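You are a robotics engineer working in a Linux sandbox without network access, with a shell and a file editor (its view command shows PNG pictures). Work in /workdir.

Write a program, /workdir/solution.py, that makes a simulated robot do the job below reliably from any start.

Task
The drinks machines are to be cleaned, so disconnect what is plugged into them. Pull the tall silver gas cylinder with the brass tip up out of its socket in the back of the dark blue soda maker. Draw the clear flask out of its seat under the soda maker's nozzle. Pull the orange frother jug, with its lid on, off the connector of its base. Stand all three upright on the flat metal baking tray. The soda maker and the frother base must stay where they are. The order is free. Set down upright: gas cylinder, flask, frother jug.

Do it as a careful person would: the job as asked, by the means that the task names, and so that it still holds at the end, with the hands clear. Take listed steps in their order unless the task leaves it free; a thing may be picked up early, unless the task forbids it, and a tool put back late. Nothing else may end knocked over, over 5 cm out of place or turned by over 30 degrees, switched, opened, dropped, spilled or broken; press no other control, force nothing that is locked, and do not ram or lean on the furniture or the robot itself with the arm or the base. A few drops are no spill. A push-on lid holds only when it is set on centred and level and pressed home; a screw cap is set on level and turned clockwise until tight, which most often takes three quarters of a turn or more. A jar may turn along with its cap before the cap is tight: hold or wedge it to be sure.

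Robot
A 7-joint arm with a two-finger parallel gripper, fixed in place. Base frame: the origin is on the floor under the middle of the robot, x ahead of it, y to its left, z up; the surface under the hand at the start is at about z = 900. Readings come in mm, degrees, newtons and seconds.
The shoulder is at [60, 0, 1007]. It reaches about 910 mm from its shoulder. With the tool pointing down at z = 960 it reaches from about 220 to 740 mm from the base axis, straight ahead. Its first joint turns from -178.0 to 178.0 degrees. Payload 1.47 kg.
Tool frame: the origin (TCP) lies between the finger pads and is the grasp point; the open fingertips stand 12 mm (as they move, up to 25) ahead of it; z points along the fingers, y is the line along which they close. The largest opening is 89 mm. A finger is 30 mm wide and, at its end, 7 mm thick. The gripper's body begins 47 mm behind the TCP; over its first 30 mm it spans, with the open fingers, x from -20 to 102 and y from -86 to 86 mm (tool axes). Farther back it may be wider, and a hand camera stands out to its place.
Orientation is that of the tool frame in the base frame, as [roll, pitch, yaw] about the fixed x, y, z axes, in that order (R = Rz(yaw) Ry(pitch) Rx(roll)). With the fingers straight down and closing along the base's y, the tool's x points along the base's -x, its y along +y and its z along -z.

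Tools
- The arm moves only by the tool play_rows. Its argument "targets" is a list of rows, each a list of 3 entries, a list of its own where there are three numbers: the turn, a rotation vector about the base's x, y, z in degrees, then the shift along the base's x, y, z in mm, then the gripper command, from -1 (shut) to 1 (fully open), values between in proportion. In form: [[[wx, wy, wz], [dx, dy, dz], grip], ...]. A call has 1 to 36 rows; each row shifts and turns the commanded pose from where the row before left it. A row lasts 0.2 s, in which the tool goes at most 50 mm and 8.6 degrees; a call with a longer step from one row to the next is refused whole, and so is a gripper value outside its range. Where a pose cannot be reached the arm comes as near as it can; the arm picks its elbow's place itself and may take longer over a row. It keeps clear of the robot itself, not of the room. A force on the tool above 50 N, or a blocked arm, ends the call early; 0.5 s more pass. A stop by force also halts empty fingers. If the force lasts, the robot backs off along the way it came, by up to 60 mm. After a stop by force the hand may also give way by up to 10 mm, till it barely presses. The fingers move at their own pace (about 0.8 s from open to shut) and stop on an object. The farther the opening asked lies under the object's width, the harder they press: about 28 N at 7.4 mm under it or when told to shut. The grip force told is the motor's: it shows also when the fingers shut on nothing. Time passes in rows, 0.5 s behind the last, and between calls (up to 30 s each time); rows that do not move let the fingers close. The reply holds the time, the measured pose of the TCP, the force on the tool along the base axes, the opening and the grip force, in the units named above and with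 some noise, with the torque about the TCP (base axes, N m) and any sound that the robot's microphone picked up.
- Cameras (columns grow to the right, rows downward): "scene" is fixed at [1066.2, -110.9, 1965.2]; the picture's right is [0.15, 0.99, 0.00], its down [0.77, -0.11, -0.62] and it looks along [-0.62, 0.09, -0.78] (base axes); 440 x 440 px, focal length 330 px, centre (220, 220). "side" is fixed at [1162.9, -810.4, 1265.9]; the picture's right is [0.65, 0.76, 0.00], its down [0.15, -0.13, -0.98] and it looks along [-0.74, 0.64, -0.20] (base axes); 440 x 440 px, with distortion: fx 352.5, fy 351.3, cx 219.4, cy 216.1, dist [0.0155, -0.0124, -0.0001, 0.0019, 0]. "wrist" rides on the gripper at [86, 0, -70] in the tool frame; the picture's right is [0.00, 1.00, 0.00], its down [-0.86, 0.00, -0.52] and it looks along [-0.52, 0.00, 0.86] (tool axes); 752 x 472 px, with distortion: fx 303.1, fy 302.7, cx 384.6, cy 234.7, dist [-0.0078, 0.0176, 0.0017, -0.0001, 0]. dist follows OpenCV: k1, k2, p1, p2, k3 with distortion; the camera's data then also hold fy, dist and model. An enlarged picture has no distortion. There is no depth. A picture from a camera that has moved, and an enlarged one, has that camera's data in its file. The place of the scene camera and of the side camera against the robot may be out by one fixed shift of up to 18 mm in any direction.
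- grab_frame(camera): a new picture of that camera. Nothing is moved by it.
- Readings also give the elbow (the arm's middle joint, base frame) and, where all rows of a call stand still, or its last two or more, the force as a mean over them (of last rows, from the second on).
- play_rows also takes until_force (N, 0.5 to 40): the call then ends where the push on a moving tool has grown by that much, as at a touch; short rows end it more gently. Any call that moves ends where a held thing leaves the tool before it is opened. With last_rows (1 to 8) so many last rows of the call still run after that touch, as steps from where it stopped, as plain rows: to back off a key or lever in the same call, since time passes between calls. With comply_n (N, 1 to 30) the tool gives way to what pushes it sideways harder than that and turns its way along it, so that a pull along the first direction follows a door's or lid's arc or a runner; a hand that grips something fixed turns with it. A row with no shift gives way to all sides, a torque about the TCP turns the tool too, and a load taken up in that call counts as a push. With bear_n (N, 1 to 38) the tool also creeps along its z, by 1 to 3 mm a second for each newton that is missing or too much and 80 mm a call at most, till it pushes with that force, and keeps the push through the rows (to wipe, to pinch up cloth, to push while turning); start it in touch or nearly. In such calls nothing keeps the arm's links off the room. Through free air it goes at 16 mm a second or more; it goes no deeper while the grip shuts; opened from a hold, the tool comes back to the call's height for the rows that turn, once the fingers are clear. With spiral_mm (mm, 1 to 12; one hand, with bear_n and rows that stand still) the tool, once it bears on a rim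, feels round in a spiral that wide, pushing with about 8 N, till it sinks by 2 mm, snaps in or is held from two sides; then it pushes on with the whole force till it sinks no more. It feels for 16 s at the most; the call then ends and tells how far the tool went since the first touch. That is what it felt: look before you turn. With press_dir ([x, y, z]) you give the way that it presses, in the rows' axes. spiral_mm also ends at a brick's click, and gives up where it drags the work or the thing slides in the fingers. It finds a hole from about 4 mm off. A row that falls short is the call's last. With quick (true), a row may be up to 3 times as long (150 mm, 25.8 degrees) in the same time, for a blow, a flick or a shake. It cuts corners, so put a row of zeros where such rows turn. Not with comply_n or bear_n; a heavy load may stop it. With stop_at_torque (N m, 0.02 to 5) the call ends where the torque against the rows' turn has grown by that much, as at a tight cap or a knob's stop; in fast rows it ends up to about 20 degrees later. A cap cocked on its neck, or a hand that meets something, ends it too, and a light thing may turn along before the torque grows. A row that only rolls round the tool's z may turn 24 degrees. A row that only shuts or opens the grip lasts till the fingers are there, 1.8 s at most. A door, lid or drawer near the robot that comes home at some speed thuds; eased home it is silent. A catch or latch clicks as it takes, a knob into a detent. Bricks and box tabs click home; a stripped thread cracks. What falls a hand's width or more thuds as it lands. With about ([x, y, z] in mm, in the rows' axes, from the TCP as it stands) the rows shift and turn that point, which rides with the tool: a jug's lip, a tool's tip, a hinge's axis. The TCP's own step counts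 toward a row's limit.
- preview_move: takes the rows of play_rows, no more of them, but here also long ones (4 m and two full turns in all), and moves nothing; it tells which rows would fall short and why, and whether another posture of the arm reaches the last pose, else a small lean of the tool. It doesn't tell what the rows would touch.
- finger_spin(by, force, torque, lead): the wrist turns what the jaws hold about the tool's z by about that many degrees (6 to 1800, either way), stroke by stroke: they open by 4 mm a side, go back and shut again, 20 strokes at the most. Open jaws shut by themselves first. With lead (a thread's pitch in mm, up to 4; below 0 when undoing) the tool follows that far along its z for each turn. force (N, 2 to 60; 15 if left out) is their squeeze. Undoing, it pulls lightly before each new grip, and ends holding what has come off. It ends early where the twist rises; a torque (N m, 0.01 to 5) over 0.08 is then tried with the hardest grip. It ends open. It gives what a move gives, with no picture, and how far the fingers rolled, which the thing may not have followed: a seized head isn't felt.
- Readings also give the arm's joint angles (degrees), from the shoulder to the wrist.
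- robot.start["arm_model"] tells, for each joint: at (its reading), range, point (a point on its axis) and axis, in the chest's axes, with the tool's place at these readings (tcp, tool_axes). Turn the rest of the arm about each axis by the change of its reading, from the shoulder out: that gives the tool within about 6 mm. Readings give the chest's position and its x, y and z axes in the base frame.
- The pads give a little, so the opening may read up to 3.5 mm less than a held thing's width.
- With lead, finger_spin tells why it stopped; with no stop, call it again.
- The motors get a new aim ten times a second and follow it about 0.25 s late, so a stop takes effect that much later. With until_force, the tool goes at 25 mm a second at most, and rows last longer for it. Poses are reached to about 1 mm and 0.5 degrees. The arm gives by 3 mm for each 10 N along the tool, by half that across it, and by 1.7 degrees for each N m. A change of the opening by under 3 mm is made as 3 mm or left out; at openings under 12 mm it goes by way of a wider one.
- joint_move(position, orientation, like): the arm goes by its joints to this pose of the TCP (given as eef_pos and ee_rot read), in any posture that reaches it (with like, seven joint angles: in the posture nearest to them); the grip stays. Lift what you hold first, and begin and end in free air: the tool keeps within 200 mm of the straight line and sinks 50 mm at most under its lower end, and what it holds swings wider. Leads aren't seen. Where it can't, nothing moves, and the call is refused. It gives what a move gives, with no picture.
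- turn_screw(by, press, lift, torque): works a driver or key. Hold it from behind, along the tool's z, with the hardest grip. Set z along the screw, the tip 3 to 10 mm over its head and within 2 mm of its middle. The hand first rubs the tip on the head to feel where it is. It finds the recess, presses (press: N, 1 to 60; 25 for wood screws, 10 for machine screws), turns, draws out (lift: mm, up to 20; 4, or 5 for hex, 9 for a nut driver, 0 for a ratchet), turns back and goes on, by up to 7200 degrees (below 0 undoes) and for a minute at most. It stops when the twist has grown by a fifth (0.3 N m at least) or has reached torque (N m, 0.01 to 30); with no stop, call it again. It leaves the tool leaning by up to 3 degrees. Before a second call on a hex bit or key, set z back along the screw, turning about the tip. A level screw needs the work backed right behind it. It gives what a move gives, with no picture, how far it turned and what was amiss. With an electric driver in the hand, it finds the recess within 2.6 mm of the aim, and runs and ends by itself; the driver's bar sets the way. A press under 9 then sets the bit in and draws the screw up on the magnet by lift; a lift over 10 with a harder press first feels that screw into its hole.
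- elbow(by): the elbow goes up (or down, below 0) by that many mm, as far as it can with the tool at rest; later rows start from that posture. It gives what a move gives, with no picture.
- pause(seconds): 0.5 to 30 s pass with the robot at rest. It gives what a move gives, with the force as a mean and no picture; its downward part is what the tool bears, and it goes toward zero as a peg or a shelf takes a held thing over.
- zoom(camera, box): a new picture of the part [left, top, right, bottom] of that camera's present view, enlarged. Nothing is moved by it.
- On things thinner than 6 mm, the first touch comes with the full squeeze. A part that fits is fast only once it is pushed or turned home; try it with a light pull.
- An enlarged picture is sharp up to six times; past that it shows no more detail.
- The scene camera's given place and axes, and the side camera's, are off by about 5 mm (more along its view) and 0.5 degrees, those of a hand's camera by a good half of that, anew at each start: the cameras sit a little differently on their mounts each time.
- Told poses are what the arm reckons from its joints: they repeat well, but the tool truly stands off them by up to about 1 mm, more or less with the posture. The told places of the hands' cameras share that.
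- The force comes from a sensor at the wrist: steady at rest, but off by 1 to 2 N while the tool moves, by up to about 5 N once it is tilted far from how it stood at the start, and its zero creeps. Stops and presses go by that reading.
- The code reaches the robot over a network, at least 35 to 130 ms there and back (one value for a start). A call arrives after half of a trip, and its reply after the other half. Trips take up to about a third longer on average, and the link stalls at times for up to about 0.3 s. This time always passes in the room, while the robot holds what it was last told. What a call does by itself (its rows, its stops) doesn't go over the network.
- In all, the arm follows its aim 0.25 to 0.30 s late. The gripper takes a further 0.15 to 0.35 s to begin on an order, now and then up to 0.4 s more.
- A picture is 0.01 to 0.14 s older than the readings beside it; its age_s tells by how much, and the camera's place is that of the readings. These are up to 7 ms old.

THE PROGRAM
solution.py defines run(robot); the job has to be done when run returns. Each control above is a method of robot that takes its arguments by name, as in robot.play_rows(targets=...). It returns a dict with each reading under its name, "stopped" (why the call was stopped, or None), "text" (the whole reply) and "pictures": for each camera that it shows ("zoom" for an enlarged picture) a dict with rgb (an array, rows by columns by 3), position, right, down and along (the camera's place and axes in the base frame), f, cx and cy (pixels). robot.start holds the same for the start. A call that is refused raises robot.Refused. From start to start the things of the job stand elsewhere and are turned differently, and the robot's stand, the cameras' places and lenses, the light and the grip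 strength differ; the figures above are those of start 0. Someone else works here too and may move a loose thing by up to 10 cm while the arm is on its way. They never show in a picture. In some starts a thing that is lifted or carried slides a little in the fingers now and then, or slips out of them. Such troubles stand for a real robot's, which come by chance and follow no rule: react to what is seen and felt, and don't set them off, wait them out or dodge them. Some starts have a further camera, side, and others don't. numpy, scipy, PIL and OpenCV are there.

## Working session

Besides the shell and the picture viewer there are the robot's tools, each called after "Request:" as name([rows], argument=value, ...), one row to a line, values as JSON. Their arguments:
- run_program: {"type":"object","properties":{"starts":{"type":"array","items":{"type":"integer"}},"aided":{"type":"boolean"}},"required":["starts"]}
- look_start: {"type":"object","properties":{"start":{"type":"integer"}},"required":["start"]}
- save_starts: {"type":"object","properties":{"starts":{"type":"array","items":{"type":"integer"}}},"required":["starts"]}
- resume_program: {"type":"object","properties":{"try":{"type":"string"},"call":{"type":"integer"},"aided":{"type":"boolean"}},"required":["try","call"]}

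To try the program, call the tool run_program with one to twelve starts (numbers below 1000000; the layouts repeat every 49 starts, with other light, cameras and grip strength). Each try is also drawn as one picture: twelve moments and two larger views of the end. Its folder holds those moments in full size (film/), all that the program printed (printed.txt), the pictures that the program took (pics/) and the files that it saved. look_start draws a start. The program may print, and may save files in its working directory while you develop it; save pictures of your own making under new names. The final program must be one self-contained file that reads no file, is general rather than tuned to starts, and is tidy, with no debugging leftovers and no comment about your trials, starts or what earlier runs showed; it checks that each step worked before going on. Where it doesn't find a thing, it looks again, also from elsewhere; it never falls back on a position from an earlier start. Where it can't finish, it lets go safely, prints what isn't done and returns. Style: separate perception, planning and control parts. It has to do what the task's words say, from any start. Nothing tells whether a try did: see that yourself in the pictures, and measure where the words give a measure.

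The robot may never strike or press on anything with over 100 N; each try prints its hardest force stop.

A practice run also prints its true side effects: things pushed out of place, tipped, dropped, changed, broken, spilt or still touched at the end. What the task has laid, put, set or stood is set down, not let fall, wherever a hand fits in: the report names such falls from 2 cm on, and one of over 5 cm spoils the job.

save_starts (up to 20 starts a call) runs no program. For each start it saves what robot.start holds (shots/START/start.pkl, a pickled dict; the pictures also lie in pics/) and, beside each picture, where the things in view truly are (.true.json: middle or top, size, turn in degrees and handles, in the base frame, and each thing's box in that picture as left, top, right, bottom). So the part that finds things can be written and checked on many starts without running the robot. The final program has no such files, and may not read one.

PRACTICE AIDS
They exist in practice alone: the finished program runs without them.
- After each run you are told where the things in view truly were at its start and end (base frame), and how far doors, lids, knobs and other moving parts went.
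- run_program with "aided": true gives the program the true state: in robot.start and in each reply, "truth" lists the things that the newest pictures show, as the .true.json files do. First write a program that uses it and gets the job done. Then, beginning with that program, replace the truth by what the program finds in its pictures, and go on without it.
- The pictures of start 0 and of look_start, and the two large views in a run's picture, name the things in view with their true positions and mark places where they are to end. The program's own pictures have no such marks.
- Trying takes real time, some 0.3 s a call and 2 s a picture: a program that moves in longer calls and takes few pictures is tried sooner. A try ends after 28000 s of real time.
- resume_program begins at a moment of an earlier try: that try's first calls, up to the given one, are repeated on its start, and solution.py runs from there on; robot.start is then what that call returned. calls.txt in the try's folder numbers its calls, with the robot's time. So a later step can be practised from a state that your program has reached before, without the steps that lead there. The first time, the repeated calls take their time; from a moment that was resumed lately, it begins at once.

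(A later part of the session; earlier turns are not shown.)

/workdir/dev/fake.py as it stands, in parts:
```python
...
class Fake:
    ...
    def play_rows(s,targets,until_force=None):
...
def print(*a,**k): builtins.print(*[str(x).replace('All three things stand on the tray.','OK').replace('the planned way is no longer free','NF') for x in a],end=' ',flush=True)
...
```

```bash
cd /workdir && sed -n 1,420p dev/src/c_plan.py
```

```text
# =============================================================================
# Planning
# =============================================================================

# Capsules (link, one end, other end, radius) of the arm standing straight up, from the shoulder.
ARM_CAPSULES = [
    (0, (0, 0, -240), (0, 0, -70), 52), (1, (0, 0, 0), (0, 80, 0), 51),
    (2, (0, 85, 0), (0, 85, 105), 49), (2, (0, 45, 108), (0, 0, 110), 49),
    (2, (0, 0, 165), (0, 0, 165), 48), (3, (15, 0, 215), (15, 0, 215), 50),
    (3, (45, 10, 285), (52, -25, 293), 51), (4, (52, -72, 293), (-25, -72, 390), 49),
    (4, (-25, -35, 392), (-25, 0, 395), 51), (5, (-25, 0, 445), (-25, 0, 495), 45),
    (5, (-25, -35, 540), (-25, -56, 635), 44), (6, (-25, 10, 635), (-25, -20, 635), 48),
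    (6, (-65, 0, 632), (-105, 0, 625), 50), (6, (-60, 0, 675), (-101, 0, 675), 45),
    (6, (-101, 0, 715), (-101, 0, 715), 43)]
ELBOW_STRAIGHT = 28.0
CAMERA_PLACE, CAMERA_DIP = np.array([86.0, 0.0, -70.0]), 28.0
STOP_COST = 15.0
MARGIN, LEG_MARGIN = 17.0, 9.0


def prism(x, y, yaw, half_x, half_y, radius, foot, top):
    """An upright box with rounded corners; with no half sizes, a round post."""
    return np.array([x, y, np.radians(yaw), half_x, half_y, radius, foot, top], float)


ROBOT_STAND = [prism(25, 42, 0, 155, 180, 0, 0, 750), prism(-100, 170, 0, 0, 0, 65, 0, 1520),
               prism(-100, 168, 0, 85, 100, 20, 1470, 1630), prism(-1350, 0, 0, 1000, 2000, 0, 0, 2500)]


# Things that aren't looked for are taken to fill these blocks: low at the counter's front, higher farther off and at its ends.
CLUTTER = [prism(1230, 0, 0, 1000, 2000, 0, 0, TABLE + 65), prism(1760, 0, 0, 1000, 2000, 0, 0, TABLE + 180),
           prism(1230, 1610, 0, 1000, 1000, 0, 0, TABLE + 160), prism(1050, -1620, 0, 1000, 1000, 0, 0, TABLE + 130)]


def prisms_of(things):
    """Prisms that stand for the parts of the things."""
    found = []
    for thing in things:
        for part in SHAPES[thing.name]:
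            if isinstance(part, Box):
                pieces = [(part.u, (-max(part.half_widths), max(part.half_widths)), 0, part.z)]
            elif isinstance(part, Round):
                rings = np.vstack([np.linspace(a, b, 1 + int(abs(a[1] - b[1]) // 6), endpoint=False)
                                   for a, b in zip(part.profile, part.profile[1:])] + [part.profile[-1]])
                pieces = [((part.u, part.u), (part.v, part.v), (r0 + r1) / 2, (z0, z1))
                          for (z0, r0), (z1, r1) in zip(rings, rings[1:])]
            else:
                ends = np.linspace(part.start, part.end, 2 + int(abs(part.end[2] - part.start[2]) // 80))
                pieces = [(u, v, part.radius, (min(z) - part.radius, max(z) + part.radius))
                          for u, v, z in map(zip, ends, ends[1:])]
            for u, v, radius, z in pieces:
                x, y, _ = thing.place([np.mean(u), np.mean(v), 0])
                found.append(prism(x, y, thing.yaw, np.ptp(u) / 2, np.ptp(v) / 2, radius, *(thing.foot + np.array(z))))
    return found


def load_spheres(thing, pos, rot):
    """Rows of (x, y, z, radius) in the tool frame that stand for a thing held with the tool at this pose."""
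    rows = []
    for part in SHAPES[thing.name]:
        if isinstance(part, Rod):
            rows += [(*end, part.radius + 2) for end in (part.start, part.end)]
        else:
            heights, radii = np.array(part.profile, float).T
            for z in np.arange(heights[0] + 11, heights[-1], 22):
                radius = np.interp(z, heights, radii) + 1.5
                rows.append((part.u, part.v, np.clip(z, radius - 4, heights[-1] - radius + 8), radius))
    rows = np.array(rows, float)
    return np.column_stack([(thing.place(rows[:, :3]) - pos) @ rot, rows[:, 3]])


def tool_axes(azimuth, pitch, camera_up=True):
    """Fingers along `azimuth`, dipped by `pitch`, closing along a level line."""
    z = np.cos(np.radians(pitch)) * heading(azimuth) - np.sin(np.radians(pitch)) * UP
    y = heading(azimuth + (-90 if camera_up else 90))
    return np.column_stack([np.cross(y, z), y, z])


def prism_distance(points, prisms):
    """Signed distance of points (..., 3) to each prism: (..., len(prisms))."""
    return paired_distance(points[..., None, :].astype(np.float32), np.asarray(prisms, np.float32))


def paired_distance(points, prisms):
    x, y, yaw, half_x, half_y, radius, foot, top = (prisms[..., k] for k in range(8))
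    dx, dy, z, cos, sin = points[..., 0] - x, points[..., 1] - y, points[..., 2], np.cos(yaw), np.sin(yaw)
    level = corner_distance(np.abs(dx * cos + dy * sin) - half_x, np.abs(dy * cos - dx * sin) - half_y)
    return corner_distance(level - radius, np.maximum(z - top, foot - z))


def corner_distance(a, b):
    return np.sqrt(np.maximum(a, 0) ** 2 + np.maximum(b, 0) ** 2) + np.minimum(np.maximum(a, b), 0)


def hand_spheres(opening):
    """Rows of (x, y, z, radius) in the tool frame: palm, camera, the box opposite it, and the fingers."""
    half = opening / 2
    swing = np.arcsin((half - 9) / 55)
    joint, bend = 55 * np.cos(swing) - 91, np.arcsin(35.5 / 55) - swing
    knuckle = (35 + 42.5 * np.cos(bend) - 20 * np.sin(bend), 42.5 * np.sin(bend) + 20 * np.cos(bend) - 91)
    spheres = [(0, 0, -88, 30), (91, 0, -86, 22), (70, 0, -103, 11), (50, 0, -116, 11), (0, -45, -170, 14)]
    for s in (-1, 1):
        spheres += [(0, s * 26, -88, 30), (0, s * 12, -128, 40), (-44, s * 7, -96, 17), (-44, s * 7, -114, 17)]
        spheres += [(x, s * y, -59, 15) for x in (-10, 10) for y in (6, 18, 30, 40)]
        spheres += [(x, s * (half + 3.5), joint + 56, 4.5) for x in (-11, 0, 11)]
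        spheres += [(x, s * (half + 7), joint + z, 7.5) for x in (-9, 9) for z in (43, 27)]
        spheres += [(0, s * (half + 11), joint + 13, 11), (0, s * (half + 26), joint, 11), (0, s * knuckle[0], knuckle[1], 12)]
    return np.array(spheres, float)


class Arm:
    """Kinematics for batches of postures (rows of seven joint angles in degrees)."""

    LEVER = 300.0

    def __init__(self, start):
        model = start["arm_model"]
        chest, rot, shift = np.array(start["chest position"]), np.eye(3), np.zeros(3)
        points, axes = [], []
        for point, axis, angle in zip(model["point"], model["axis"], model["at"]):
            points.append(rot @ point + shift)
            axes.append(rot @ axis / np.linalg.norm(axis))
            undo = turn(-angle * axes[-1])
            rot, shift = undo @ rot, undo @ (shift - points[-1]) + points[-1]
        self.points, self.axes = np.array(points) + chest, np.array(axes)
        self.tcp = rot @ model["tcp"] + shift + chest
        self.tcp_axes = Rotation.from_matrix(rot @ np.array(model["tool_axes"]).T).as_matrix()
        self.low, self.high = (np.array(model["range"], float) + [10, -10]).T
        self.low[3] = ELBOW_STRAIGHT
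        self.twists = np.zeros((7, 4, 4))
        self.twists[:, :3, :3] = [np.cross(np.eye(3), axis) for axis in self.axes]
        self.twists[:, :3, 3] = np.cross(self.points, self.axes)
        self.twists2 = self.twists @ self.twists
        links, spheres = [], []
        for link, a, b, radius in ARM_CAPSULES:
            for centre in np.linspace(a, b, int(np.ceil(np.linalg.norm(np.subtract(a, b)) / 45)) + 1):
                links.append(link)
                spheres.append([*(centre + self.points[0]), radius])
        self.sphere_links, self.spheres = np.array(links), np.array(spheres)

    def links(self, q):
        """Turn and shift of every link from where it lies in the upright posture."""
        angle = np.radians(np.atleast_2d(q)).T[:, :, None, None]
        frames = np.empty((8, angle.shape[1], 4, 4))
        frames[0] = np.eye(4)
        frames[1:] = np.eye(4) + np.sin(angle) * self.twists[:, None] + (1 - np.cos(angle)) * self.twists2[:, None]
        for j in range(2, 8):
            frames[j] = frames[j - 1] @ frames[j]
        return frames[..., :3, :3].swapaxes(0, 1), frames[..., :3, 3].swapaxes(0, 1)

    def tool(self, q, links=None):
        rot, shift = links or self.links(q)
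        return rot[:, 7] @ self.tcp + shift[:, 7], rot[:, 7] @ self.tcp_axes

    def pose(self, q):
        (pos,), (rot,) = self.tool(q)
        return pos, rot

    def _jacobian(self, links, point):
        """Shift of a point (mm) and turn (mm at LEVER) for a radian of each joint: (n, 7, 6)."""
        rot, shift = links
        spin, pivot = np.einsum("njab,kjb->knja", rot[:, :7], (self.axes, self.points))
        lever, ahead, behind = point[:, None] - pivot - shift[:, :7], [1, 2, 0], [2, 0, 1]
        swing = spin[..., ahead] * lever[..., behind] - spin[..., behind] * lever[..., ahead]
        return np.concatenate([swing, spin * self.LEVER], axis=2)

    def solve(self, seeds, pos, rot, steps=3):
        """The postures that the least joint motion from the seeds leads to, and which of them reach the pose."""
        q = np.array(seeds, float).reshape(-1, 7)
        for step in range(steps + 1):
            links = self.links(q)
            at, axes = self.tool(q, links)
            error = np.hstack([pos - at, np.radians(turn_between(axes, rot)) * self.LEVER])
            miss = np.linalg.norm(error, axis=1)
            if step == steps or miss.max() < 0.1:
                return q, miss < 0.5
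            jac, damping = self._jacobian(links, at), (10 + 2 * miss)[:, None, None] * np.eye(6)
            move = np.degrees(jac @ np.linalg.solve(jac.transpose(0, 2, 1) @ jac + damping, error[..., None]))[..., 0]
            move *= np.minimum(1, 30 / (np.abs(move).max(axis=1, keepdims=True) + 1e-9))
            q = np.clip(q + move, self.low, self.high)

    def play(self, q):
        """How far the postures are from the nearest limit kept to, in degrees."""
        return np.minimum(q - self.low, self.high - q).min(axis=1)

    def bulk(self, q, hand):
        """Rows of (x, y, z, radius): the spheres of the arm and the hand in one posture."""
        (rot,), (shift,) = self.links(q)
        pos, axes = self.pose(q)
        centres = (rot[self.sphere_links] @ self.spheres[:, :3, None])[..., 0] + shift[self.sphere_links]
        return np.column_stack([np.vstack([centres, hand[:, :3] @ axes.T + pos]), np.r_[self.spheres[:, 3], hand[:, 3]]])

    def stretch(self, pos, rot):
        """The least distance from the shoulder to the wrist with the tool at these places."""
        offset = self.tcp - self.points[5]
        along, to_axis = offset[2], np.linalg.norm(offset[:2])
        way = pos - along * rot[:, 2] - self.points[0]
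        ahead = way @ rot[:, 2]
        return np.hypot(ahead, np.sqrt(np.maximum((way ** 2).sum(axis=-1) - ahead ** 2, 0)) - to_axis)

    def elbow(self, q):
        """The elbow's height, the joint motion that lifts it with the tool at rest, and mm gained per degree."""
        rot, shift = links = self.links(q)
        elbow = rot[:, 3] @ self.points[3] + shift[:, 3]
        free = np.linalg.svd(self._jacobian(links, self.tool(q, links)[0]))[0][:, :, 6]
        gain = np.radians((self._jacobian(links, elbow)[:, :3, 2] * free[:, :3]).sum(axis=1))
        return elbow[:, 2], free * np.sign(gain)[:, None], np.abs(gain)


def move_length(moves):
    """Size of moves (rows of shift, turn and elbow rise) in mm, a degree counting as four."""
    return np.maximum(np.linalg.norm(moves[..., :3], axis=-1), 4 * np.linalg.norm(moves[..., 3:6], axis=-1))


def move_between(pos, rot, to_pos, to_rot):
    spin = turn_between(rot, to_rot)
    return np.concatenate([to_pos - pos, spin, np.zeros_like(spin[..., :1])], axis=-1)


def shift_by(vector):
    return np.r_[vector, np.zeros(4)]


class Space:
    """Clearance of the arm from itself and from obstacles, and of the hand (spheres in the tool frame) from its own.

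    `slack` lets the hand come that much nearer than the arm, for the work close to the machines.
    """

    CLUSTER = 8

    def __init__(self, arm, arm_obstacles, hand_obstacles, hand, slack=0.0):
        self.arm = arm
        parts = [arm.spheres[arm.sphere_links == link] for link in range(7)]
        parts.append(np.column_stack([hand[:, :3] @ arm.tcp_axes.T + arm.tcp, hand[:, 3] - slack]))
        clusters = [(link, cluster) for link, part in enumerate(parts) for cluster in self._clusters(part)]
        self.links, spheres = np.array([link for link, _ in clusters]), np.array([cluster for _, cluster in clusters])
        self.centres, self.radii = spheres[..., :3].astype(np.float32), spheres[..., 3].astype(np.float32)
        self.spread = (np.linalg.norm(self.centres - self.centres[:, :1], axis=2) + self.radii).max(axis=1) - self.radii[:, 0]
        self.prisms = np.array([*arm_obstacles, *hand_obstacles, *ROBOT_STAND], np.float32)
        is_hand, index = self.links[:, None] == 7, np.arange(len(self.prisms))
        for_hand, for_all = index >= len(arm_obstacles), index >= len(index) - len(ROBOT_STAND)
        self.meetings = np.nonzero((self.links[:, None] >= 2) & ((is_hand == for_hand) | for_all))
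        self.pairs = np.nonzero(self.links[:, None] - self.links >= 4 - is_hand)

    def _clusters(self, spheres):
        """Equal groups of spheres that lie close together, each with a central one first."""
        if len(spheres) > self.CLUSTER:
            ordered = spheres[np.argsort(spheres[:, np.ptp(spheres[:, :3], axis=0).argmax()], kind="stable")]
            cut = self.CLUSTER * int(np.ceil(len(spheres) / self.CLUSTER) // 2)
            return self._clusters(ordered[:cut]) + self._clusters(ordered[cut:])
        spans = (np.linalg.norm(spheres[:, None, :3] - spheres[:, :3], axis=2) + spheres[:, 3]).max(axis=1) - spheres[:, 3]
        return [np.resize(spheres[np.argsort(spans)], (self.CLUSTER, 4))]

    def clearance(self, q):
        """The least gap at each posture. A cluster is gone through only where its first sphere comes near that gap."""
        rot, shift = (part[:, self.links].astype(np.float32) for part in self.arm.links(q))
        centres, radii = self.centres @ rot.swapaxes(2, 3) + shift[:, :, None], self.radii
        (cluster, obstacle), (a, b) = self.meetings, self.pairs
        outer = paired_distance(centres[:, cluster, 0], self.prisms[obstacle]) - radii[cluster, 0]
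        inner = np.linalg.norm(centres[:, a, 0] - centres[:, b, 0], axis=2) - radii[a, 0] - radii[b, 0]
        room = np.minimum(outer.min(axis=1), inner.min(axis=1))
        i, k = np.nonzero(outer - self.spread[cluster] < room[:, None])
        gaps = paired_distance(centres[i, cluster[k]], self.prisms[obstacle[k], None]) - radii[cluster[k]]
        np.minimum.at(room, i, gaps.min(axis=1))
        i, k = np.nonzero(inner - self.spread[a] - self.spread[b] < room[:, None])
        a, b = a[k], b[k]
        gaps = np.linalg.norm(centres[i, a, :, None] - centres[i, b, None], axis=3) - radii[a, :, None] - radii[b, None]
        np.minimum.at(room, i, gaps.min(axis=(1, 2)))
        return room

    def sweep(self, q, moves, margin, leeway=0.0):
        """Predicts straight tool moves and elbow swings from postures, as far as each keeps its margin.

        Gives the postures reached, the part of each move that is made, and a cost that grows with joint
        travel and tightness. A move that begins inside the margin may not come any closer. `leeway`, in mm
        and degrees, eases the margin and the joints' limits.
        """
        q, moves = np.array(q, float).reshape(-1, 7), np.reshape(moves, (-1, 7))
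        pos, rot = self.arm.tool(q)
        stride, rise = 1 / np.ceil(move_length(moves) / 14 + 1e-6), moves[:, 6]
        done, cost, room = np.zeros(len(q)), np.zeros(len(q)), self.clearance(q)
        live = np.arange(len(q))
        while len(live):
            seeds, good, swung = q[live], np.ones(len(live), bool), rise[live] != 0
            if swung.any():
                which = live[swung]
                _, way, gain = self.arm.elbow(q[which])
                stride[which] = np.minimum(7 * gain / np.abs(rise[which]), 1 - done[which])
                seeds[swung] += way * (stride[which] * rise[which] / (gain + 1e-9))[:, None]
                good[swung] = gain > 0.2 / (1 + leeway / 3)
            part = moves[live] * (done[live] + stride[live])[:, None]
            new, solved = self.arm.solve(seeds, pos[live] + part[:, :3], turn(part[:, 3:6]) @ rot[live])
            travel, new_room, play = np.abs(new - q[live]).max(axis=1), self.clearance(new), self.arm.play(new)
            good &= solved & (travel < 9 + leeway) & (new_room >= np.minimum(margin - leeway, room[live] - 0.05))
            good &= play >= np.minimum(-leeway, self.arm.play(q[live]))
            tight = np.maximum(0, [(50 - new_room) / 20, (17 - new_room) / 2, (8 - play) / 4, travel / 2 - 2.5])
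            live = live[good]
            q[live], room[live] = new[good], new_room[good]
            cost[live] += ((1 + travel / 3) * (1 + (tight ** 2).sum(axis=0)))[good]
            done[live] += stride[live]
            live = live[done[live] < 0.9999]
        return q, done.round(3), cost

    def follow(self, q, legs, margin, leeway=0.0):
        """End postures and costs of making moves (n, legs, 7) in turn from n postures; the cost is infinite where one fails."""
        q, total = np.array(q, float).reshape(-1, 7), np.zeros(len(legs))
        for leg in np.swapaxes(legs, 0, 1):
            live = np.isfinite(total) & leg.any(axis=1)
            if live.any():
                q[live], part, cost = self.sweep(q[live], leg[live], margin, leeway)
                total[live] += np.where(part == 1, cost, np.inf)
        return q, total


class Tree:
    """Postures that predicted moves lead to from a set of roots."""

    WEIGHT = np.array([1.0, 1.0, 0.7, 0.8, 0.5, 0.5, 0.35])

    def __init__(self, roots, costs):
        self.postures, self.costs = np.array(roots, float), np.array(costs, float)
        self.roots, self.paths = list(range(len(roots))), [[] for _ in roots]

    def nearest(self, q):
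        """For each posture the node that is near and cheap, and its distance."""
        gaps = np.linalg.norm((q[:, None] - self.postures) * self.WEIGHT, axis=2)
        nodes = np.argmin(gaps + 0.1 * self.costs, axis=1)
        return nodes, gaps[np.arange(len(q)), nodes]

    def grow(self, space, nodes, moves, margin):
        """Adds the places that the moves get to, and gives the new nodes."""
        q, part, cost = space.sweep(self.postures[nodes], moves, margin)
        moves = moves * part[:, None]
        kept = np.nonzero((move_length(moves) > 25) | (np.abs(moves[:, 6]) > 6))[0]
        self.paths += [self.paths[nodes[i]] + [moves[i]] for i in kept]
        self.roots += [self.roots[nodes[i]] for i in kept]
        self.costs = np.r_[self.costs, self.costs[nodes[kept]] + cost[kept] + STOP_COST]
        self.postures = np.vstack([self.postures, q[kept]])
        return np.arange(len(self.paths) - len(kept), len(self.paths))


class Router:
    """Finds straight tool moves and elbow swings to one of several goals, with two trees grown toward each other.

    The goal's legs must be possible from where the way ends; `leg_space` judges the arm's part in them.
    """

    BATCH = 48

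    def __init__(self, space, leg_space, rng, upright=False):
        self.arm, self.space, self.leg_space, self.rng, self.upright = space.arm, space, leg_space, rng, upright

    def judge(self, start, paths, goals):
        """The cost of each path (a list of moves) with its goal's legs; infinite where one can't be made."""
        moves = np.zeros((len(paths), max(map(len, paths)), 7))
        for row, path in zip(moves, paths):
            row[:len(path)] = np.reshape(path, (-1, 7))
        q, cost = self.space.follow(np.tile(start, (len(paths), 1)), moves, MARGIN)
        cost += [goal.cost + STOP_COST * len(path) for goal, path in zip(goals, paths)]
        made = np.nonzero(np.isfinite(cost))[0]
        if len(made):
            cost[made] += 0.5 * self.leg_space.follow(q[made], np.array([goals[i].legs for i in made]), LEG_MARGIN)[1]
        return cost

    def _wander(self, tree, other):
        """Grows a tree toward random postures, most of them on the way to the other tree."""
        count, rng = self.BATCH, self.rng
        here = tree.postures[rng.integers(len(tree.postures), size=count)]
        mix = rng.uniform(0.2, 1, (count, 1))
        targets = (1 - mix) * here + mix * other.postures[other.nearest(here)[0]]
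        targets += rng.normal(0, 60, (count, 7)) * rng.random((count, 1))
        targets[::5] = rng.uniform(self.arm.low, self.arm.high, targets[::5].shape)
        nodes, gaps = tree.nearest(np.clip(targets, self.arm.low, self.arm.high))
        q = tree.postures[nodes]
        step = (targets - q) * np.minimum(1, rng.uniform(30, 100, count) / (gaps + 1))[:, None]
        moves = move_between(*self.arm.tool(q), *self.arm.tool(q + step))
        if self.upright:
            moves[:, 3:5] = 0
        swings = moves[1::6]
        swings[:] = 0
        swings[:, 6] = rng.uniform(-150, 150, len(swings))
        return tree.grow(self.space, nodes, moves, MARGIN + 6)

    def _join(self, ahead, behind, a, b):
        """Whole paths through those pairs of nodes that a move and an elbow swing link: (path, root of behind)."""
        there = behind.postures[b]
        moves = move_between(*self.arm.tool(ahead.postures[a]), *self.arm.tool(there))
        q, part, _ = self.space.sweep(ahead.postures[a], moves, MARGIN)
        swings = np.zeros_like(moves)
        swings[:, 6] = (self.arm.elbow(there)[0] - self.arm.elbow(q)[0]) * (part == 1)
        swung, made, _ = self.space.sweep(q, swings, MARGIN)
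        joins = []
        for i in np.nonzero(part == 1)[0]:
            rest = [-move for move in behind.paths[b[i]][::-1]]
            for posture, swing in ((q[i], []), (swung[i], [swings[i] * made[i]])):
                if np.abs(posture - there[i]).max() < 45 and all(abs(s[6]) > 6 for s in swing):
                    joins.append((ahead.paths[a[i]] + [moves[i]] + swing + rest, behind.roots[b[i]]))
        return joins

    def _vary(self, start, path):
        """The path with a stop or a swing left out, or with its stops shifted a little."""
        rng, stops = self.rng, [[*self.arm.pose(start), 0.0]]
        for move in path:
            if move[6]:
                stops[-1][2] += move[6]
            else:
                stops.append([stops[-1][0] + move[:3], turn(move[3:6]) @ stops[-1][1], 0.0])
        if len(stops) > 2 and rng.random() < 0.6:
            first = rng.integers(1, len(stops) - 1)
            del stops[first:min(first + rng.geometric(0.6), len(stops) - 1)]
        size = rng.random() ** 2
        for i, stop in enumerate(stops):
            stop[2] *= rng.choice([0, 1, rng.uniform(0.6, 1.4)], p=[0.2, 0.6, 0.2])
            if 0 < i < len(stops) - 1 and rng.random() < 0.5:
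                stop[0] = stop[0] + rng.normal(0, 50 * size, 3)
                stop[1] = turn(rng.normal(0, 18 * size, 3) * (UP if self.upright else 1)) @ stop[1]
        path = []
        for stop, after in zip(stops, stops[1:] + [None]):
            path += [np.r_[np.zeros(6), stop[2]]] if abs(stop[2]) > 6 else []
```

```bash
cd /workdir && cat > dev/peek_leg.py <<'E'
import numpy as np
from scipy.spatial.transform import Rotation
def show(robot, tag):
    o = robot.grab_frame(camera='wrist')
    rot = Rotation.from_euler('xyz', o['ee_rot'], degrees=True).as_matrix()
    for t in o.get('truth', []):
        if 'flask' in t['name']:
            print(tag, o['clock'], o['eef_pos'], 'w', o['gripper_width'], 'in tool', ((np.array(t['centre'])-o['eef_pos'])@rot).round(1), 'tilt', t.get('tilt'), 'yaw', t.get('yaw'))
def run(robot):
    move = np.array([-70, 3, 119, 0, 0, 15.0]); n = 11
    t = (np.arange(n)+.5)/n; s = np.minimum(1, 4*np.minimum(t, 1-t)); s /= s.sum()
    rows = [[(k*move[3:]).tolist(), (k*move[:3]).tolist(), -1] for k in s]
    for a, b in ((0, 7), (7, 9), (9, 11)):
        o = robot.play_rows(targets=rows[a:b]); print('stopped', o['stopped']); show(robot, f'after row {b}')
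        if o['stopped']: break
E
cp dev/peek_leg.py solution.py
```

```text
(no output)
```

Request:
resume_program(try="038_start53", call=72, aided=true)

```text
start 53: the program crashed; ended at 189 s after 2 calls; force stops 0; side effects: soda flask is still touched; picture: runs/041_start53/film.png
truly, at the start (base frame, mm): gas cylinder middle [640.0, 326.0, 1073.0], turned -77.0 degrees; baking tray middle [570.0, -408.0, 909.0], turned -90.0 degrees; soda flask middle [521.0, 298.0, 1028.0], turned -77.0 degrees; frother jug middle [560.0, 522.0, 987.0], turned 90.0 degrees; soda maker middle [573.0, 310.0, 1075.0], turned -77.0 degrees; milk frother base middle [577.0, 500.0, 915.0], turned 90.0 degrees; gas key middle [521.0, 298.0, 1228.0], slid to -0.0 (shut 0.0, open 3.0); soda maker head middle [524.0, 298.0, 1197.0], slid to 0.4 (shut 0.0, open 30.0); frother lid middle [560.0, 500.0, 1057.0], turned 90.0 degrees; citrus press lever middle [472.0, -71.0, 1428.0], turned to -0.0 degrees (shut 0.0, open 105.0); citrus press ram middle [550.0, -120.0, 1209.0], slid to -0.0 (shut 0.0, open 85.0); lever citrus press middle [535.0, -120.0, 1095.0], turned 90.0 degrees; lettuce heart leaf middle [640.0, 85.0, 911.0], turned 90.0 degrees; salad plate middle [670.0, 85.0, 910.0], turned 90.0 degrees
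truly, at the end (base frame, mm): gas cylinder middle [640.0, 326.0, 1073.0], turned -77.0 degrees; baking tray middle [570.0, -408.0, 909.0], turned -90.0 degrees; soda flask middle [476.0, 162.0, 1115.0], turned -88.0 degrees; frother jug middle [532.0, -502.0, 966.0], turned 124.0 degrees; soda maker middle [573.0, 310.0, 1075.0], turned -77.0 degrees; milk frother base middle [577.0, 500.0, 915.0], turned 90.0 degrees; soda maker head middle [524.0, 298.0, 1197.0], slid to 0.3 (shut 0.0, open 30.0); gas key middle [521.0, 298.0, 1228.0], slid to -0.0 (shut 0.0, open 3.0); lettuce heart leaf middle [640.0, 85.0, 911.0], turned 90.0 degrees; lever citrus press middle [535.0, -120.0, 1095.0], turned 90.0 degrees; salad plate middle [670.0, 85.0, 910.0], turned 90.0 degrees; citrus press ram middle [550.0, -120.0, 1209.0], slid to -0.0 (shut 0.0, open 85.0); lettuce heart leaf middle [700.0, 85.0, 912.0], turned 90.0 degrees; citrus press lever middle [472.0, -71.0, 1428.0], turned to -0.0 degrees (shut 0.0, open 105.0); juice glass middle [730.0, -80.0, 945.0], turned 180.0 degrees; spinner lid middle [875.0, 270.0, 1058.0], turned 0.0 degrees
truly, parts that move: gas key slides from 0 (shut) to 3 (open) mm: -0 at the start, -0 to -0 on the way, -0 at the end; soda maker head slides from 0 (shut) to 30 (open) mm: 0.4 at the start, 0.3 to 0.4 on the way, 0.3 at the end; citrus press lever turns from 0 (shut) to 105 (open) degrees: -0 at the start, -0 to -0 on the way, -0 at the end; citrus press ram slides from 0 (shut) to 85 (open) mm: -0 at the start, -0 to -0 on the way, -0 at the end; spinner basket turns from 0 (shut) to 360 (open) degrees: 0 at the start, 0 to 0 on the way, 0 at the end
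stopped None
Traceback (most recent call last):
  File "solution.py", line 14, in run
    o = robot.play_rows(targets=rows[a:b]); print('stopped', o['stopped']); show(robot, f'after row {b}')
                                                                            ~~~~^^^^^^^^^^^^^^^^^^^^^^^^^
  File "solution.py", line 5, in show
    rot = Rotation.from_euler('xyz', o['ee_rot'], degrees=True).as_matrix()
                                     ~^^^^^^^^^^
KeyError: 'ee_rot'
```

```bash
cd /workdir && python3 - <<'E'
s=open('dev/peek_leg.py').read()
s=s.replace("def show(robot, tag):\n    o = robot.grab_frame(camera='wrist')","def show(robot, o, tag):\n    seen = robot.grab_frame(camera='wrist')").replace("for t in o.get('truth', [])","for t in seen.get('truth', [])").replace("show(robot, f'after","show(robot, o, f'after")
open('dev/peek_leg.py','w').write(s)
E
cp dev/peek_leg.py solution.py
```

```text
(no output)
```

Request:
resume_program(try="038_start53", call=72, aided=true)

```text
start 53: the program ran to its end; ended at 192 s after 6 calls; force stops 0; side effects: soda flask is still touched; picture: runs/042_start53/film.png
truly, at the start (base frame, mm): gas cylinder middle [640.0, 326.0, 1073.0], turned -77.0 degrees; baking tray middle [570.0, -408.0, 909.0], turned -90.0 degrees; soda flask middle [521.0, 298.0, 1028.0], turned -77.0 degrees; frother jug middle [560.0, 522.0, 987.0], turned 90.0 degrees; soda maker middle [573.0, 310.0, 1075.0], turned -77.0 degrees; milk frother base middle [577.0, 500.0, 915.0], turned 90.0 degrees; gas key middle [521.0, 298.0, 1228.0], slid to -0.0 (shut 0.0, open 3.0); soda maker head middle [524.0, 298.0, 1197.0], slid to 0.4 (shut 0.0, open 30.0); frother lid middle [560.0, 500.0, 1057.0], turned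 90.0 degrees; citrus press lever middle [472.0, -71.0, 1428.0], turned to -0.0 degrees (shut 0.0, open 105.0); citrus press ram middle [550.0, -120.0, 1209.0], slid to -0.0 (shut 0.0, open 85.0); lever citrus press middle [535.0, -120.0, 1095.0], turned 90.0 degrees; lettuce heart leaf middle [640.0, 85.0, 911.0], turned 90.0 degrees; salad plate middle [670.0, 85.0, 910.0], turned 90.0 degrees
truly, at the end (base frame, mm): gas cylinder middle [640.0, 326.0, 1073.0], turned -77.0 degrees; baking tray middle [570.0, -408.0, 909.0], turned -90.0 degrees; soda flask middle [453.0, 162.0, 1153.0], turned -84.0 degrees; frother jug middle [532.0, -502.0, 966.0], turned 124.0 degrees; soda maker middle [573.0, 310.0, 1075.0], turned -77.0 degrees; milk frother base middle [577.0, 500.0, 915.0], turned 90.0 degrees; soda maker head middle [524.0, 298.0, 1197.0], slid to 0.3 (shut 0.0, open 30.0); gas key middle [521.0, 298.0, 1228.0], slid to -0.0 (shut 0.0, open 3.0); lever citrus press middle [535.0, -120.0, 1095.0], turned 90.0 degrees; citrus press ram middle [550.0, -120.0, 1209.0], slid to -0.0 (shut 0.0, open 85.0); lettuce heart leaf middle [640.0, 85.0, 911.0], turned 90.0 degrees; salad plate middle [670.0, 85.0, 910.0], turned 90.0 degrees; citrus press lever middle [472.0, -71.0, 1428.0], turned to -0.0 degrees (shut 0.0, open 105.0); lettuce heart leaf middle [700.0, 85.0, 912.0], turned 90.0 degrees; juice glass middle [730.0, -80.0, 945.0], turned 180.0 degrees
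truly, parts that move: gas key slides from 0 (shut) to 3 (open) mm: -0 at the start, -0 to -0 on the way, -0 at the end; soda maker head slides from 0 (shut) to 30 (open) mm: 0.4 at the start, 0.3 to 0.4 on the way, 0.3 at the end; citrus press lever turns from 0 (shut) to 105 (open) degrees: -0 at the start, -0 to -0 on the way, -0 at the end; citrus press ram slides from 0 (shut) to 85 (open) mm: -0 at the start, -0 to -0 on the way, -0 at the end; spinner basket turns from 0 (shut) to 360 (open) degrees: 0 at the start, 0 to 0 on the way, 0 at the end
stopped None
after row 7 189.4 [474.6, 162.3, 1120.6] w 76.8 in tool [-5.3 -0.2  2.4] tilt 0 yaw -88.0
stopped None
after row 9 190.7 [458.2, 162.8, 1148.7] w 76.8 in tool [-5.4  0.5  2. ] tilt 0 yaw -85.0
stopped None
after row 11 191.8 [451.7, 163.0, 1159.3] w 76.8 in tool [-5.9  0.6  2.6] tilt 0 yaw -84.0
```

```bash
cd /workdir && cp dev/solution_028.py solution.py && python3 - <<'E'
import glob,re
n=0
for f in sorted(glob.glob('runs/0*_start*/printed.txt')):
    L=open(f).read().split('\n')
    run=int(f.split('/')[1][:3])
    for i,l in enumerate(L):
        if 'slipped out' in l or 'left the tool' in l:
            if 'slipped out' in l and any('left the tool' in m for m in L[max(0,i-4):i]): 
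                print('      ',l[:100]); continue
            print(f.split('/')[1], l[:170])
from collections import Counter
print(Counter(f.split('/')[1][:3] for f in glob.glob('runs/0*_start*/printed.txt')).most_common(45))
E
```

```text
017_start0  #90 rows20 [305  91  58] [ 0  0 65]  t261.2 [524.8, -478.5, 1314.5] F [-1.5, 0.6, 0.7] T [0.03, 0.06, -0.04] w 0.0 20.4 STOP stopped in row 12: the held thing left the t
       Setback: the flask slipped out of the fingers.
019_start5  #32 rows14 [ 15 -26 182] [0 0 3]  t98.2 [448.4, 570.8, 1103.6] F [0.2, -0.3, 0.0] T [0.02, 0.03, 0.04] w 0.0 22.6 STOP stopped in row 6: the held thing left the tool; th
       Setback: the frother jug slipped out of the fingers.
020_start19  #126 rows11 [-175 -309   31] [  0   0 -47]  t348.3 [172.3, -166.5, 1351.0] F [-1.6, -0.2, -1.2] T [0.04, -0.27, 0.01] w 0.0 22.3 STOP stopped in row 11: the held thing l
       Setback: the gas cylinder slipped out of the fingers.
028_start33 Setback: stopped in row 7: the held thing left the tool.
       Setback: the flask slipped out of the fingers.
028_start39 Setback: the gas cylinder slipped out of the fingers.
038_start53  #73 rows11 [-70   3 119] [ 0  0 15]  t190.3 [452.3, 163.0, 1158.6] F [0.1, 0.0, 0.1] T [-0.02, 0.05, -0.04] w 66.4 0.1 STOP stopped in row 11: the held thing left the to
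       Setback: the flask slipped out of the fingers.
[('021', 12), ('022', 12), ('020', 12), ('028', 10), ('038', 10), ('016', 6), ('019', 6), ('026', 6), ('029', 4), ('013', 4), ('018', 3), ('014', 3), ('006', 2), ('027', 2), ('033', 1), ('037', 1), ('036', 1), ('032', 1), ('009', 1), ('017', 1), ('008', 1), ('030', 1), ('041', 1), ('011', 1), ('025', 1), ('023', 1), ('042', 1), ('010', 1), ('039', 1), ('024', 1), ('004', 1), ('015', 1), ('007', 1), ('005', 1), ('012', 1), ('034', 1), ('003', 1), ('031', 1), ('035', 1), ('040', 1)]
```

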